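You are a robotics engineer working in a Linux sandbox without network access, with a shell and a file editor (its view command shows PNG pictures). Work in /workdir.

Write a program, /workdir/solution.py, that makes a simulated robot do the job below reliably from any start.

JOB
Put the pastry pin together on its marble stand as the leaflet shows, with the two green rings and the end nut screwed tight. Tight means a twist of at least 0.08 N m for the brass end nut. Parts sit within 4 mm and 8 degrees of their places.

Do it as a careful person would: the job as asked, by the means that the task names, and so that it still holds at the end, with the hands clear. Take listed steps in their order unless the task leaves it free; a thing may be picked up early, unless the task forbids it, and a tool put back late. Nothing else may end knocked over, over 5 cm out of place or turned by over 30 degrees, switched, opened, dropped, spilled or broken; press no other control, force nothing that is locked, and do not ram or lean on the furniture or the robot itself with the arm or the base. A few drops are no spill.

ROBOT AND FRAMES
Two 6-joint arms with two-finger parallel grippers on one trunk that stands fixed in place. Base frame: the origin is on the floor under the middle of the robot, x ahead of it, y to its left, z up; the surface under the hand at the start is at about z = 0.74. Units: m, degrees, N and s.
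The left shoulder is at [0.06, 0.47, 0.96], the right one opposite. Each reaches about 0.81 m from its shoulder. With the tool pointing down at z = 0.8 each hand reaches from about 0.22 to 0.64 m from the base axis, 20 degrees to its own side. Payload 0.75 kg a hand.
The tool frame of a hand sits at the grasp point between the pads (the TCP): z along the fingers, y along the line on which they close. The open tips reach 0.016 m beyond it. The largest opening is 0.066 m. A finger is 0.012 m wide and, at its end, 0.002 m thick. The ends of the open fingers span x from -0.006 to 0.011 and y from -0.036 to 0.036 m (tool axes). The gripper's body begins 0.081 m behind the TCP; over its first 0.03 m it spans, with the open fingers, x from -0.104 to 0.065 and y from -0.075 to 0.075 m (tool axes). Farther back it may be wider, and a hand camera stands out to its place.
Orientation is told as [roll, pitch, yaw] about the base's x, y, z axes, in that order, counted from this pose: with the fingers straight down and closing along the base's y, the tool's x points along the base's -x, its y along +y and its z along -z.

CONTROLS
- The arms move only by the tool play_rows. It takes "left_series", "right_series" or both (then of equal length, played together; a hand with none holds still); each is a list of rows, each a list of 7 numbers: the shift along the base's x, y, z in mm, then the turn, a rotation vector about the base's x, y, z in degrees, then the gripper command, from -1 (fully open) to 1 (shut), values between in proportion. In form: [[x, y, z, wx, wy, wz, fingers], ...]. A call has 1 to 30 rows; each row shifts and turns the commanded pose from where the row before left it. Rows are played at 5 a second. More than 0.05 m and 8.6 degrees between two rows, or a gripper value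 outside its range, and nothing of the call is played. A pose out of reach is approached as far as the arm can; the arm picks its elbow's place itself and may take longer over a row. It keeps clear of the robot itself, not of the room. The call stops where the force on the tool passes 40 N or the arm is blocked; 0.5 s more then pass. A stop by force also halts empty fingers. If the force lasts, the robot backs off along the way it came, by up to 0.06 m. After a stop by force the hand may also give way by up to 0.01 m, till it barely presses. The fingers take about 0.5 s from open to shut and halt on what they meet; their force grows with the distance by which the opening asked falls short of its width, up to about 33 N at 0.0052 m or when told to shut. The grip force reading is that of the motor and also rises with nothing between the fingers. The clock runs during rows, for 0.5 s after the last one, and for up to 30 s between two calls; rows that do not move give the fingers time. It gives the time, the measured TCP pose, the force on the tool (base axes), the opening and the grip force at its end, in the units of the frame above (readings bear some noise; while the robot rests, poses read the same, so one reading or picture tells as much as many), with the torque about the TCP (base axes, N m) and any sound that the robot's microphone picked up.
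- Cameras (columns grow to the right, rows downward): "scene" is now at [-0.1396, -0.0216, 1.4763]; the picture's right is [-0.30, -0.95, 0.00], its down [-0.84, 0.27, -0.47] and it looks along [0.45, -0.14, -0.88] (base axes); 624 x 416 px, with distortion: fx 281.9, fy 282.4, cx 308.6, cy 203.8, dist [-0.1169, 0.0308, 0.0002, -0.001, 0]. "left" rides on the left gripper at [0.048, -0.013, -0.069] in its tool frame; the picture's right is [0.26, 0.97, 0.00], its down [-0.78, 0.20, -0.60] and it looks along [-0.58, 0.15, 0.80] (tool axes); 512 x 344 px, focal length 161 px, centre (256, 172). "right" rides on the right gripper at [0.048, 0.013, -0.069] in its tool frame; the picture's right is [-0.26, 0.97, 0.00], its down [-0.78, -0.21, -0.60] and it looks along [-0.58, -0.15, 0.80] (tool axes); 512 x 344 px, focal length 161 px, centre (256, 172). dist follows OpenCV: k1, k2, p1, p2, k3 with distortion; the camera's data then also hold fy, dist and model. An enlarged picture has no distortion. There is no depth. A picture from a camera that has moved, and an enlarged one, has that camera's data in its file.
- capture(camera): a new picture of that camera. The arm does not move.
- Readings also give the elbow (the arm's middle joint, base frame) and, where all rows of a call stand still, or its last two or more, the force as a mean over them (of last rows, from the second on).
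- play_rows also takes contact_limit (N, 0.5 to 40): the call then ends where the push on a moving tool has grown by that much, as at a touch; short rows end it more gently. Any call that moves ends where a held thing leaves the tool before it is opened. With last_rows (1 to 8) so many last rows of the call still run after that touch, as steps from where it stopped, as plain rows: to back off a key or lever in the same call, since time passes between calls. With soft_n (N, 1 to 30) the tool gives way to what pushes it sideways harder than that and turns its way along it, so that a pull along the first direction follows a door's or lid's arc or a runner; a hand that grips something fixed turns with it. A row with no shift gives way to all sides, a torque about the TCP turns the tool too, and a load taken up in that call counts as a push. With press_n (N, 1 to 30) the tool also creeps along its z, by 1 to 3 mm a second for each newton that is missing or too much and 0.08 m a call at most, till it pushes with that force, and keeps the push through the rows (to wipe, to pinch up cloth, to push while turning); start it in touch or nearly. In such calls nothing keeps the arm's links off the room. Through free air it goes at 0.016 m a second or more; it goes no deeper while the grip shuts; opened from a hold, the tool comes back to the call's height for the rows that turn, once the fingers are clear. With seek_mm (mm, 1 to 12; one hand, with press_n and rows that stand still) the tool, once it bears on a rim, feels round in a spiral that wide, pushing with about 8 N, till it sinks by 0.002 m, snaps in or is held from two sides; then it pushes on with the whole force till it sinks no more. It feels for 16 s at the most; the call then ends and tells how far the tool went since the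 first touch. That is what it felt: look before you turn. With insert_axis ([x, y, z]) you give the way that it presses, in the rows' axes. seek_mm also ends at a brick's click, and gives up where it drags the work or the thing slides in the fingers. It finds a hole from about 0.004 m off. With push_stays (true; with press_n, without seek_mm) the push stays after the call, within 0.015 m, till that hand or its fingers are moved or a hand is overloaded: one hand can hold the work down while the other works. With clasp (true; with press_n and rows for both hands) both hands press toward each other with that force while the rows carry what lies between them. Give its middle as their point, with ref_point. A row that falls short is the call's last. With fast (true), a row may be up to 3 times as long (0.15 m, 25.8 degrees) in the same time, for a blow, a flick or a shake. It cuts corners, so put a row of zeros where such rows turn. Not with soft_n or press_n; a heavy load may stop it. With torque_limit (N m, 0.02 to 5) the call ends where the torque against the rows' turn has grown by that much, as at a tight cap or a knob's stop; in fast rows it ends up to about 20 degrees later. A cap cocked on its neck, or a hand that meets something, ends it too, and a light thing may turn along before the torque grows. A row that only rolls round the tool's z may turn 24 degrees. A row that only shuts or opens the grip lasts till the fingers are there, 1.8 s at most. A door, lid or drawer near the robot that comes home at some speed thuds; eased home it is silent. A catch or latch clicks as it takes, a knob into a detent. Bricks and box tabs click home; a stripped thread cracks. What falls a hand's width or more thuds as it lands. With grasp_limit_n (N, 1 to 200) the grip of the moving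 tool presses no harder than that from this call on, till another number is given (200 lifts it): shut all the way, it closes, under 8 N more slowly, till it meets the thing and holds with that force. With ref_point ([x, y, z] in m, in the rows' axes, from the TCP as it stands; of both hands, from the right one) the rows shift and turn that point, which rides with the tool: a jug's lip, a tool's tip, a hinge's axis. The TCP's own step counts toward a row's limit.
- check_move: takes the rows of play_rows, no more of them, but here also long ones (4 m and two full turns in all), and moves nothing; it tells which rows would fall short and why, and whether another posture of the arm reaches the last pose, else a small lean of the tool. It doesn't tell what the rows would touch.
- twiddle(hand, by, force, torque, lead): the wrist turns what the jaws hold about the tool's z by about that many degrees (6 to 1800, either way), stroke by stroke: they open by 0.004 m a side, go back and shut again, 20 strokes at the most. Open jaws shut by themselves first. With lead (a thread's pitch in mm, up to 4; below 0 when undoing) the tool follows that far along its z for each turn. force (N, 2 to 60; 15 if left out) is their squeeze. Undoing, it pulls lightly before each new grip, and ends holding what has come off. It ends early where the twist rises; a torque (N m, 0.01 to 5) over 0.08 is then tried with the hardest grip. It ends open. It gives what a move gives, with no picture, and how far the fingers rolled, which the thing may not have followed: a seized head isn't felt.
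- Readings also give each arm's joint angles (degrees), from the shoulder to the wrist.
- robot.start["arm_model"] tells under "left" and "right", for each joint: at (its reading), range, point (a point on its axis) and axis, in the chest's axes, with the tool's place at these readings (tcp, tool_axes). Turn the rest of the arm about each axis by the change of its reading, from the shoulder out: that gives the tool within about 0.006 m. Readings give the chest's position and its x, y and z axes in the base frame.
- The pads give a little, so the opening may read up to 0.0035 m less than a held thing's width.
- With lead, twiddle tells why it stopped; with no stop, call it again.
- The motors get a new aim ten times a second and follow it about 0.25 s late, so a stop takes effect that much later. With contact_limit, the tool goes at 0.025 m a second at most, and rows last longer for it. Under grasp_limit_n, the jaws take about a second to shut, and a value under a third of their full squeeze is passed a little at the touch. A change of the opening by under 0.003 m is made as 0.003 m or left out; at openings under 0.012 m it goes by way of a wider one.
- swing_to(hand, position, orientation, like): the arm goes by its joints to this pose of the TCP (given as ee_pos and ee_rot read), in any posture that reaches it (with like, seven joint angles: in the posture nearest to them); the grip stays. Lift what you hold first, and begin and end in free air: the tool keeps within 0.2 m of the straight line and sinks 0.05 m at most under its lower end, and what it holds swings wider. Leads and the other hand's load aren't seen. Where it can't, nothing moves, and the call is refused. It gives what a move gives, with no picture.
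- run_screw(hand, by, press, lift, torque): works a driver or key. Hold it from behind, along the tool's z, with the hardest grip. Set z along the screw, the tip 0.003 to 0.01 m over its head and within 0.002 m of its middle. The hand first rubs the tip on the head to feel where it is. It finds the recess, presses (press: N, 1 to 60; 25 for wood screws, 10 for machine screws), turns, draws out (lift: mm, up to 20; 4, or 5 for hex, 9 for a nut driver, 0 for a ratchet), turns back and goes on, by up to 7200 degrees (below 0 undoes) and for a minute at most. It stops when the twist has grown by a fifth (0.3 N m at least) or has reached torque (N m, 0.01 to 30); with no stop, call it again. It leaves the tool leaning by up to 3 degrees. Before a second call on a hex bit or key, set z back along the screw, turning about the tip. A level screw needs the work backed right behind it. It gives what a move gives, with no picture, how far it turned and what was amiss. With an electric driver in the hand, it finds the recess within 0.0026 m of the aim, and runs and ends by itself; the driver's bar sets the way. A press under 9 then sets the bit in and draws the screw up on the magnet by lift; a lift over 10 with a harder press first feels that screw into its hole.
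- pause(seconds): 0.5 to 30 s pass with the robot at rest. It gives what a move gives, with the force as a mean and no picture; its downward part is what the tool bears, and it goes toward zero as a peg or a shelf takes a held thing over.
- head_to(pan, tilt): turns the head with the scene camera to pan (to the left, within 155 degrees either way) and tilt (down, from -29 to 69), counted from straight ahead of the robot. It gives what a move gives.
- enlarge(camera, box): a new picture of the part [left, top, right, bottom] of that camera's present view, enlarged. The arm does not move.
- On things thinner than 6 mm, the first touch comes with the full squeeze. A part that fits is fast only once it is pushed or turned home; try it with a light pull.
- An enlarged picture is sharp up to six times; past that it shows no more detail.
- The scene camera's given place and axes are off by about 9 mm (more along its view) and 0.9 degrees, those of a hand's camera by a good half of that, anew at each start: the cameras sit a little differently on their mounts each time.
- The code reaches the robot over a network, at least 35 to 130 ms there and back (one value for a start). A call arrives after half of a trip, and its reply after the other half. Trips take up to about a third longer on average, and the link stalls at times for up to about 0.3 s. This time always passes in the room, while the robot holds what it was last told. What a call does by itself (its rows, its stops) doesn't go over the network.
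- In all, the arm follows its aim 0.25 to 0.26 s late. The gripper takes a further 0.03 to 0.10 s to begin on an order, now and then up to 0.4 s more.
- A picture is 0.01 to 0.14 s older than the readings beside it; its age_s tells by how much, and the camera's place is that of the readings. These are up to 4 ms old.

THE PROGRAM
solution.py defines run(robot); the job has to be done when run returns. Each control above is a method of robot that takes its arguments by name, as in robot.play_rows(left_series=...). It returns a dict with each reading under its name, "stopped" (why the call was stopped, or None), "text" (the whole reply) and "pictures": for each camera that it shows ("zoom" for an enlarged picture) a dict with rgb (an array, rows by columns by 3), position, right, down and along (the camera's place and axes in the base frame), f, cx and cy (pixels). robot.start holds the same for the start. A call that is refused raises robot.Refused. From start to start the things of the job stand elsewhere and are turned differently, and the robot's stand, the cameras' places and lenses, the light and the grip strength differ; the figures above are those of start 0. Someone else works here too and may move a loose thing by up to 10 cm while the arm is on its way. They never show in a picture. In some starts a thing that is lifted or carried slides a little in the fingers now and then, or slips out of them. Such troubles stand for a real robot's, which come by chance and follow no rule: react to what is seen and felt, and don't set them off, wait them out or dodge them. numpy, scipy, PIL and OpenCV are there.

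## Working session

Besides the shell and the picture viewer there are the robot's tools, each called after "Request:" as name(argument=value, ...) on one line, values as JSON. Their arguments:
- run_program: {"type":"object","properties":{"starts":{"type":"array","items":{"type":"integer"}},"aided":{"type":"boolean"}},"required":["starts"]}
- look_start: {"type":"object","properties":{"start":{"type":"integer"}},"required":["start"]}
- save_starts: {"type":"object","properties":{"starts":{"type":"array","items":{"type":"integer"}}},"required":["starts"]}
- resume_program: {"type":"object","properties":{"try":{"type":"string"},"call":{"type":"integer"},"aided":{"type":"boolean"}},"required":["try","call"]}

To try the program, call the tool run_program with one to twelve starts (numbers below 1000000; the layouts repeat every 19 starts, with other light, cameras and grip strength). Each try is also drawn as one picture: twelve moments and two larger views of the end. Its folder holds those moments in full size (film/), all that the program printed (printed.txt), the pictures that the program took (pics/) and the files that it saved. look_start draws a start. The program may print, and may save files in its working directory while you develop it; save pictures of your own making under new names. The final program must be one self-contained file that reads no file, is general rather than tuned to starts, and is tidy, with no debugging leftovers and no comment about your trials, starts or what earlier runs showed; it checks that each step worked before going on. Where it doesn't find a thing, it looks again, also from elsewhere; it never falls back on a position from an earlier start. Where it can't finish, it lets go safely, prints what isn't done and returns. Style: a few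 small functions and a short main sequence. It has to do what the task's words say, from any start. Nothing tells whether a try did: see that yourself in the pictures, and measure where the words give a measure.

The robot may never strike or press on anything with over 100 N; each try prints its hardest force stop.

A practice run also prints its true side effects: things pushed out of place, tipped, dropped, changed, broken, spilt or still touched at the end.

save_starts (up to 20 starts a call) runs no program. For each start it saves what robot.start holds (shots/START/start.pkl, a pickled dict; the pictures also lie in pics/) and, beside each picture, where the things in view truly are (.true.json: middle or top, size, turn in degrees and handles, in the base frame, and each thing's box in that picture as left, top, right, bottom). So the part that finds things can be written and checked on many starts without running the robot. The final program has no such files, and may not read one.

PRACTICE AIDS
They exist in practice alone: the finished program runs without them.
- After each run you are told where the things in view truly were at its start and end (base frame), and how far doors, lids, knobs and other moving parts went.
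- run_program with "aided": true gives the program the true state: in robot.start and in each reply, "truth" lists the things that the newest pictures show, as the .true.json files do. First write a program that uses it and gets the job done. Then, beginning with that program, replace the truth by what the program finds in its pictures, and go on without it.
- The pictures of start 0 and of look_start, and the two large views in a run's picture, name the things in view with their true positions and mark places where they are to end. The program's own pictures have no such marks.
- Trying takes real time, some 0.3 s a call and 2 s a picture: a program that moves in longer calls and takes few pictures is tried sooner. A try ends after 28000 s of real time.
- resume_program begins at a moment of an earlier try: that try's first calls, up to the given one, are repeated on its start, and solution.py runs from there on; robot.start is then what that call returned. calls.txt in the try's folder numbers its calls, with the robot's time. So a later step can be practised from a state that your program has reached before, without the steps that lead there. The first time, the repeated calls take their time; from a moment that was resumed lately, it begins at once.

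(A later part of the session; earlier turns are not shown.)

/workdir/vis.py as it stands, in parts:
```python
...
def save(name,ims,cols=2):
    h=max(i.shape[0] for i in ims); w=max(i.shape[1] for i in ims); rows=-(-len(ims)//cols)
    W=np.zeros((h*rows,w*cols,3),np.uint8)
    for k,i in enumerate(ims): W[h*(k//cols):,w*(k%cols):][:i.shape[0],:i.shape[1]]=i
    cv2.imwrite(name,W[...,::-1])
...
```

View /workdir/runs/075_start3010/film.png

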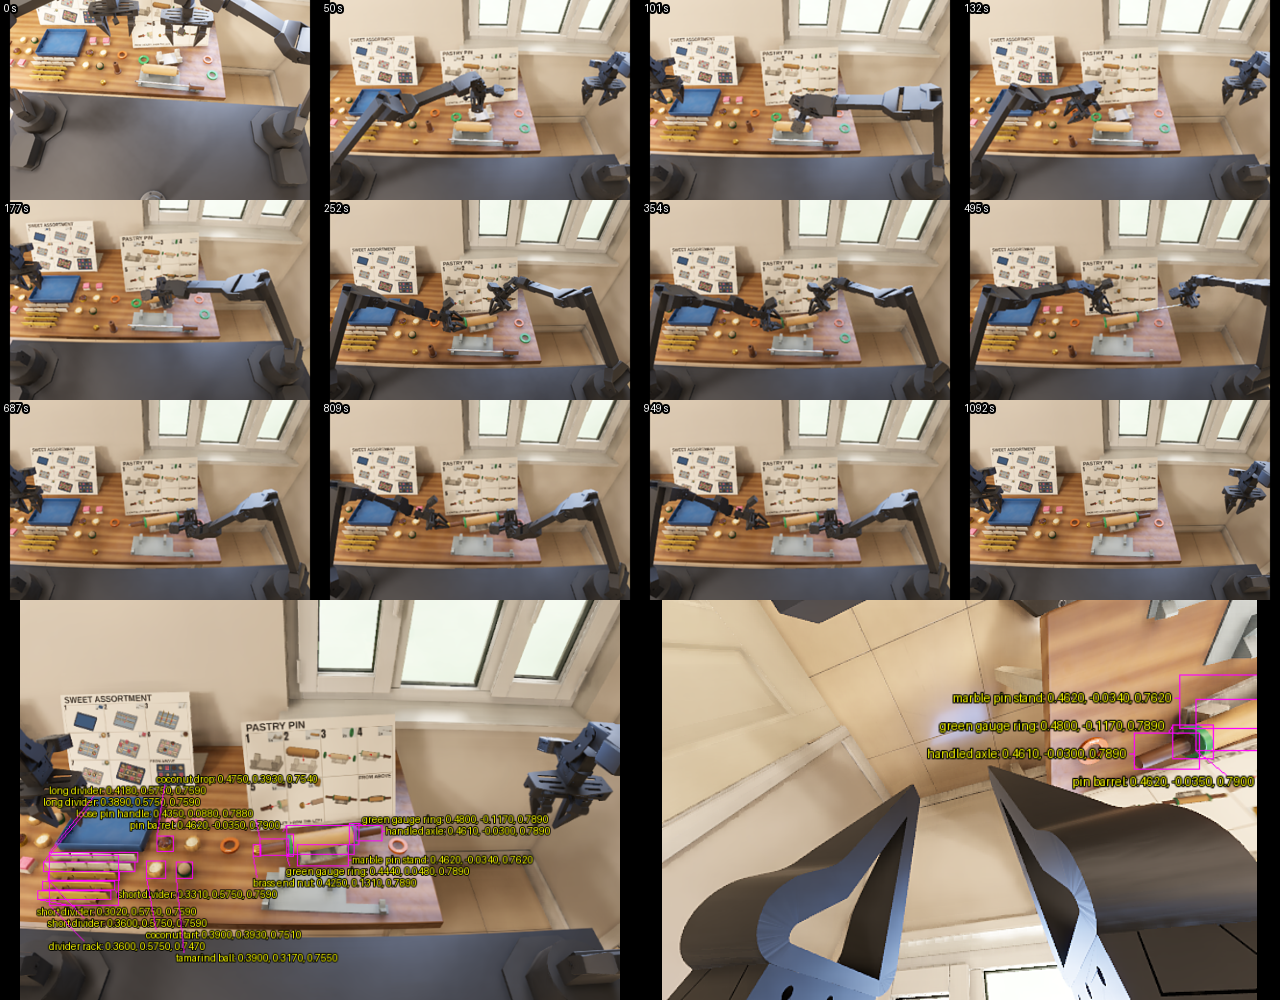

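View /workdir/runs/075_start3007/film.png

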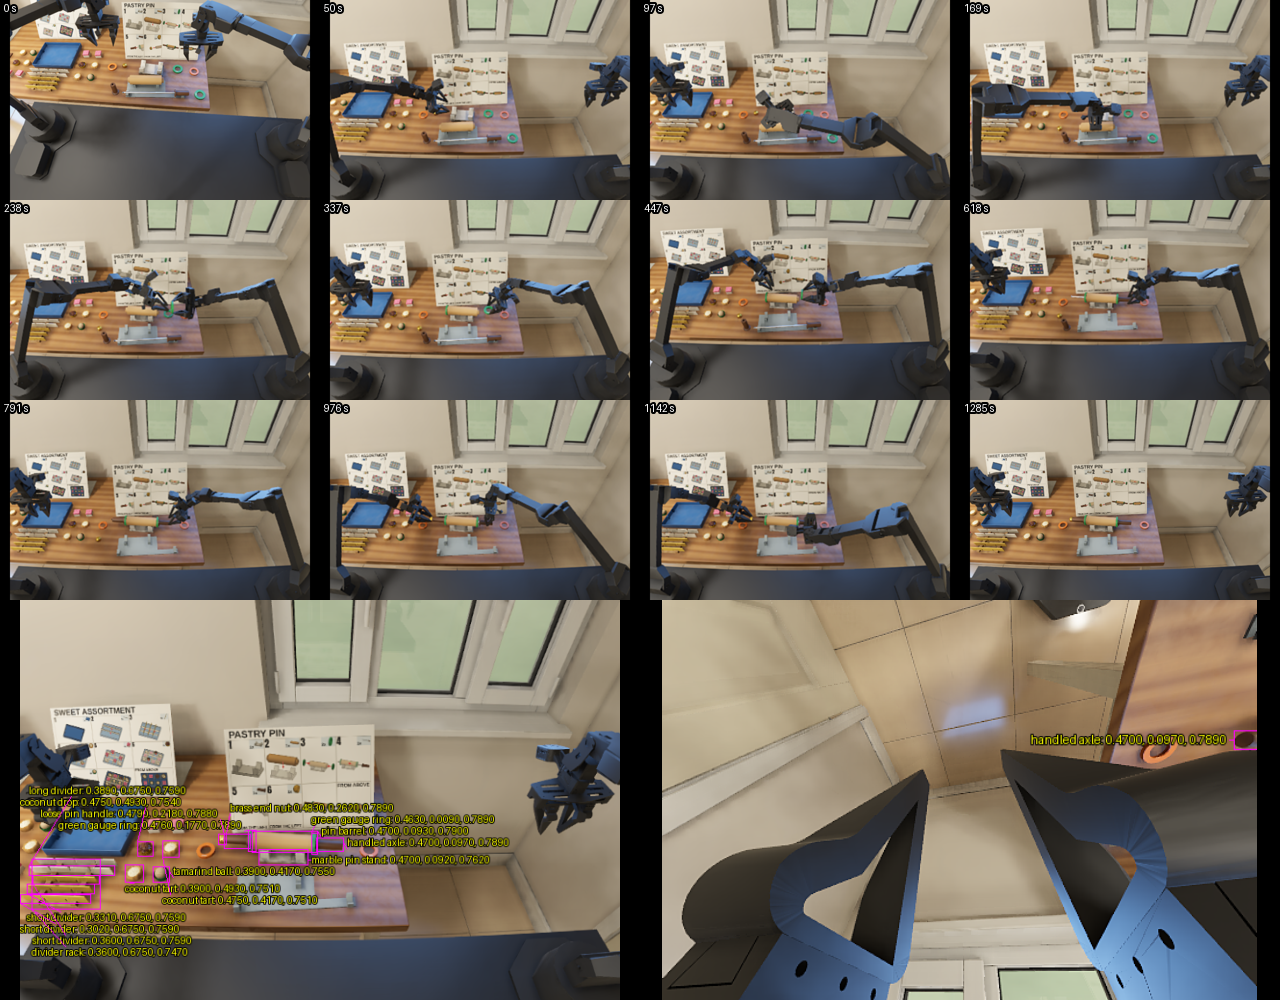

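```bash
cd /workdir && awk 'NR>=60 && NR<=175 {d=$2-p; p=$2; printf "%s:%s@%.0f ", $1, substr($4,1,2), $2} END{print ""}' runs/075_start3010/calls.txt; ls runs/075_start3010/pics | grep png | tr '\n' ' '; cat tile.py | head -20; grep -n "^def pick" -A32 solution.py; grep -n "^def take_up" -A22 solution.py; grep -n "^def slide_on" -A26 solution.py
```

```text
60:en@147 61:pl@149 62:pl@156 63:pl@158 64:en@158 65:pl@160 66:en@160 67:pl@162 68:pl@163 69:pl@165 70:pl@167 71:en@168 72:pl@170 73:pl@171 74:en@171 75:pl@173 76:pl@174 77:pl@175 78:pl@177 79:pl@177 80:pl@178 81:pl@180 82:pl@182 83:pl@188 84:pl@190 85:sw@191 86:en@191 87:en@191 88:en@192 89:pl@194 90:pl@200 91:en@200 92:pl@202 93:en@202 94:pl@204 95:pl@205 96:pl@206 97:pl@209 98:pl@216 99:pl@217 100:pl@218 101:pl@224 102:en@225 103:pl@226 104:pl@228 105:pl@230 106:pl@231 107:pl@233 108:pl@234 109:en@234 110:pl@237 111:pl@238 112:en@238 113:pl@240 114:pl@241 115:pl@242 116:en@242 117:pl@244 118:pl@246 119:en@246 120:pl@248 121:pl@250 122:pl@251 123:he@252 124:ca@252 125:pl@253 126:pl@254 127:pl@256 128:pl@262 129:sw@263 130:pl@270 131:pl@272 132:pl@274 133:pl@276 134:pl@277 135:pl@278 136:pl@281 137:pl@282 138:pl@283 139:pl@285 140:pl@290 141:sw@291 142:en@291 143:en@291 144:en@292 145:pl@294 146:pl@299 147:en@299 148:pl@301 149:en@301 150:pl@303 151:pl@304 152:pl@307 153:pl@313 154:pl@315 155:pl@317 156:pl@323 157:en@323 158:pl@325 159:pl@326 160:pl@328 161:pl@329 162:pl@331 163:pl@332 164:en@332 165:pl@335 166:pl@336 167:pl@337 168:en@338 169:pl@339 170:en@339 171:pl@341 172:pl@342 173:pl@344 174:en@344 175:pl@346 
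000_left.png 000_right.png 000_scene.png 002_scene.png 005_left.png 009_right.png 010_zoom.png 011_zoom.png 012_zoom.png 014_zoom.png 018_zoom.png 022_zoom.png 026_zoom.png 031_zoom.png 036_zoom.png 037_zoom.png 038_zoom.png 039_zoom.png 043_zoom.png 047_zoom.png 051_zoom.png 056_zoom.png 060_zoom.png 061_zoom.png 062_zoom.png 063_zoom.png 067_zoom.png 068_zoom.png 071_scene.png 075_zoom.png 076_zoom.png 082_zoom.png 084_zoom.png 090_zoom.png 093_zoom.png 107_zoom.png 108_zoom.png 109_zoom.png 113_zoom.png 115_zoom.png 125_zoom.png 133_zoom.png 136_zoom.png 141_zoom.png 144_zoom.png 149_scene.png 169_zoom.png 170_zoom.png 171_zoom.png 174_zoom.png 177_zoom.png 186_zoom.png 193_zoom.png 198_zoom.png 200_zoom.png 204_zoom.png 207_zoom.png 210_zoom.png 216_zoom.png 220_zoom.png 232_zoom.png 233_zoom.png 234_zoom.png 237_zoom.png 239_zoom.png 247_zoom.png 255_zoom.png 258_zoom.png 260_zoom.png 265_zoom.png 277_zoom.png 278_zoom.png 279_zoom.png 283_zoom.png 285_zoom.png 288_zoom.png 290_zoom.png 298_zoom.png 303_zoom.png 305_zoom.png 309_zoom.png 310_zoom.png 320_zoom.png 322_zoom.png 329_zoom.png 340_zoom.png 341_zoom.png 342_zoom.png 345_zoom.png 349_zoom.png 360_zoom.png 362_zoom.png 367_zoom.png 374_zoom.png 377_zoom.png 382_zoom.png 396_zoom.png 397_zoom.png 398_zoom.png 401_zoom.png 403_zoom.png 411_zoom.png 413_zoom.png 420_zoom.png 422_zoom.png 428_zoom.png 430_zoom.png 432_zoom.png 461_zoom.png 463_zoom.png 567_zoom.png 580_zoom.png 581_zoom.png 582_zoom.png import sys
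from PIL import Image, ImageDraw
out=sys.argv[1]; cols=int(sys.argv[2]); fs=sys.argv[3:]
ims=[Image.open(f).convert('RGB') for f in fs]
w=max(i.width for i in ims); h=max(i.height for i in ims)
rows=(len(ims)+cols-1)//cols
W=Image.new('RGB',(w*cols,h*rows))
for k,i in enumerate(ims):
    W.paste(i,(w*(k%cols),h*(k//cols)))
    ImageDraw.Draw(W).text((w*(k%cols)+3,h*(k//cols)+3),fs[k].split('/')[-1],fill=(255,255,0))
W.save(out)
1067:def pick(bench, course):
1068-    """Grip a part and lift it, first drawing it aside if something overhangs it."""
1069-    arm, part = course.arm, course.goal
1070-    grasp(bench, course)
1071-    part.rested = part.pose
1072-    take_up(arm, part)
1073-    start, load, points = arm.pose, arm.burden(), bench.obstacles(part)[0]
1074-
1075-    def room(aside):
1076-        way = [pose([*aside * k, rise]) @ start for k, rise in ((0.5, 6), (1, 11), (1, 25), (1, 40))]
1077-        return min(6, *[clearance(tool, points, load).min() for tool in way])
1078-
1079-    aside = max(sorted(grid(*[range(-60, 61, 15)] * 2), key=norm), key=room)
1080-    for rise in (11, 40) if aside.any() else (40,):
1081-        arm.line(pose([*aside, rise]) @ start, stride=8)
1082-
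1083-
1084-def fetch(bench, part, arms, grips, seat, outs):
1085-    """Pick the part up, held so that it can go to its seat; returns its course there."""
1086-    ways = [(Course(bench, arm, part, grip), Course(bench, arm, seat, grip, outs, part))
1087-            for arm in arms for grip in grips]
1088-    there, onward = min(ways, key=lambda way: way[0].cost + way[1].cost)
1089-    onward.at()
1090-    pick(bench, there)
1091-    return onward
1092-
1093-
1094-def leave_on(arm, support):
1095-    """From now on the load is borne by this thing, or by the table if there is none."""
1096-    arm.load.put(arm.load.pose, support)
1097-    arm.load = arm.way_back = None
1098-
1099-
1062:def take_up(arm, part):
1063-    part.put(arm.pose @ arm.grip.pose, arm)
1064-    arm.load = part
1065-
1066-
1067-def pick(bench, course):
1068-    """Grip a part and lift it, first drawing it aside if something overhangs it."""
1069-    arm, part = course.arm, course.goal
1070-    grasp(bench, course)
1071-    part.rested = part.pose
1072-    take_up(arm, part)
1073-    start, load, points = arm.pose, arm.burden(), bench.obstacles(part)[0]
1074-
1075-    def room(aside):
1076-        way = [pose([*aside * k, rise]) @ start for k, rise in ((0.5, 6), (1, 11), (1, 25), (1, 40))]
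1077-        return min(6, *[clearance(tool, points, load).min() for tool in way])
1078-
1079-    aside = max(sorted(grid(*[range(-60, 61, 15)] * 2), key=norm), key=room)
1080-    for rise in (11, 40) if aside.any() else (40,):
1081-        arm.line(pose([*aside, rise]) @ start, stride=8)
1082-
1083-
1084-def fetch(bench, part, arms, grips, seat, outs):
1134:def slide_on(bench, course, start, rises, end, within):
1135-    """Line the held part up, let the head set the aim right, and push it on; where it catches, try again."""
1136-    arm = course.arm
1137-    for _ in range(3):
1138-        line_up(bench, course, start, rises)
1139-        shortfall(bench, arm.load, course.goal)
1140-        arm.settle(course.at(start))
1141-        arm.line(course.at(end), stride=2.5, learn=False)
1142-        with suppress(Trouble):
1143-            if shortfall(bench, arm.load, course.goal) < within:
1144-                return
1145-        arm.line(arm.way_back, stride=4, learn=False)
1146-    raise Trouble(f'the {arm.load.name} catches on its way')
1147-
1148-
1149-def back_off(arm):
1150-    """Draw a load back that is not yet borne by the pin, and let go of all else."""
1151-    if arm.load and not arm.holds():
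1152-        leave_on(arm, None)
1153-    if arm.command == 1 and not arm.load:
1154-        open_hand(arm)
1155-    target, arm.way_back = arm.way_back, None
1156-    if target is not None:
1157-        arm.line(target, stride=6, learn=False)
1158-
1159-
1160-def withdraw(bench, arm):
```

```bash
cd /workdir && p=runs/075_start3010/pics; python3 - <<'EOF'
from PIL import Image, ImageDraw
p='/workdir/runs/075_start3010/pics/'
fs=['125_zoom','133_zoom','136_zoom','141_zoom','144_zoom','149_scene']
W=Image.new('RGB',(1800,840))
for k,f in enumerate(fs):
    i=Image.open(p+f+'.png').convert('RGB'); i.thumbnail((600,420)); W.paste(i,(600*(k%3),420*(k//3))); ImageDraw.Draw(W).text((600*(k%3)+3,420*(k//3)+3),f,fill=(255,255,0))
W.save('/workdir/v/stop3010.png')
EOF
grep -n "^def line_up" -A22 solution.py; grep -n "^def shortfall" -A14 solution.py;  grep -n "def settle" -A22 solution.py; grep -n "def line(" -A12 solution.py
```

```text
1105:def line_up(bench, course, out, rises, see=None, within=1.0):
1106-    """Bring the held part in line with its seat, `out` mm short of it, looking from each height on the way."""
1107-    arm, focus = course.arm, carry(course.goal.pose, grid([-35, 35], [-35, 35], [out - 30, out]))
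1108-    travel(bench, arm, course.at(out + 8, rises[0]))
1109-    for reach, rise in zip((10, 4, 4), [*rises[1:], 0]):
1110-        see() if see else see_pin(bench, arm, reach, focus)
1111-        arm.settle(course.at(out + rise / 4, rise), 3 if rise else within, stride=8)
1112-    arm.way_back = arm.pose
1113-
1114-
1115-def advance(arm, part, seat, out, stride=3):
1116-    """Move the hand straight along the pin until its part should be `out` mm from the seat; returns the miss."""
1117-    target = pose(seat.pose[:3, 2] * (out - offset(part, seat)[2])) @ arm.pose
1118-    arm.line(target, stride, learn=False)
1119-    return norm(gap(arm.pose, target)[:3])
1120-
1121-
1122-def shortfall(bench, part, seat):
1123-    """How far the head sees the part short of its seat."""
1124-    if part not in bench.inspect(*[part] * (part.on in bench.arms)) or norm(offset(part, seat)[:2]) > 6:
1125-        raise Trouble(f'the {part.name} is not seen in line with its seat')
1126-    return offset(part, seat)[2]
1127-
1122:def shortfall(bench, part, seat):
1123-    """How far the head sees the part short of its seat."""
1124-    if part not in bench.inspect(*[part] * (part.on in bench.arms)) or norm(offset(part, seat)[:2]) > 6:
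1125-        raise Trouble(f'the {part.name} is not seen in line with its seat')
1126-    return offset(part, seat)[2]
1127-
1128-
1129-def check_seated(bench, part, seat, within):
1130-    if shortfall(bench, part, seat) > within:
1131-        raise Trouble(f'the {part.name} has not gone onto its seat')
1132-
1133-
1134-def slide_on(bench, course, start, rises, end, within):
1135-    """Line the held part up, let the head set the aim right, and push it on; where it catches, try again."""
1136-    arm = course.arm
343:    def settle(self, target, within=1.0, stride=10):
344-        """Go to the target and correct until the tool is there or rests on something; returns the miss."""
345-        stuck = 0
346-        for _ in range(8):
347-            before = self.pose
348-            self.line(target, stride, learn=not stuck)
349-            miss = gap(self.pose, target)
350-            stuck += norm(gap(before, self.pose)[:3]) < 0.45
351-            if stuck > 1 or norm(miss[:3]) < within and norm(miss[3:]) < within * 0.6:
352-                break
353-        return norm(miss[:3])
354-
355-    def drag(self, way, stride=2):
356-        """Shift the tool against friction: what it falls short by is added to the aim."""
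357-        start, extra = self.pose, 1.5
358-        for _ in range(4):
359-            self.line(pose(way + unit(way) * extra) @ start, stride, learn=False)
360-            short = (way - gap(start, self.pose)[:3]) @ unit(way)
361-            extra += min(short, 3)
362-            if short < 0.8:
363-                break
364-        self.relax()
365-
333:    def line(self, target, stride=10, learn=True):
334-        """Move the tool straight to the target, about stride mm in a row."""
335-        start = self.pose
336-        whole = gap(start, target)
337-        count = max(1, int(norm(whole[:3]) / stride), int(norm(whole[3:]) / 3))
338-        path = [self.solve(nudged(start, whole * (k + 1) / count)) for k in range(count)]
339-        if not smooth([self.joints, *path], 45):
340-            raise Trouble(f'the {self.name} arm cannot reach along its way')
341-        self.follow(path, learn)
342-
343-    def settle(self, target, within=1.0, stride=10):
344-        """Go to the target and correct until the tool is there or rests on something; returns the miss."""
345-        stuck = 0
```

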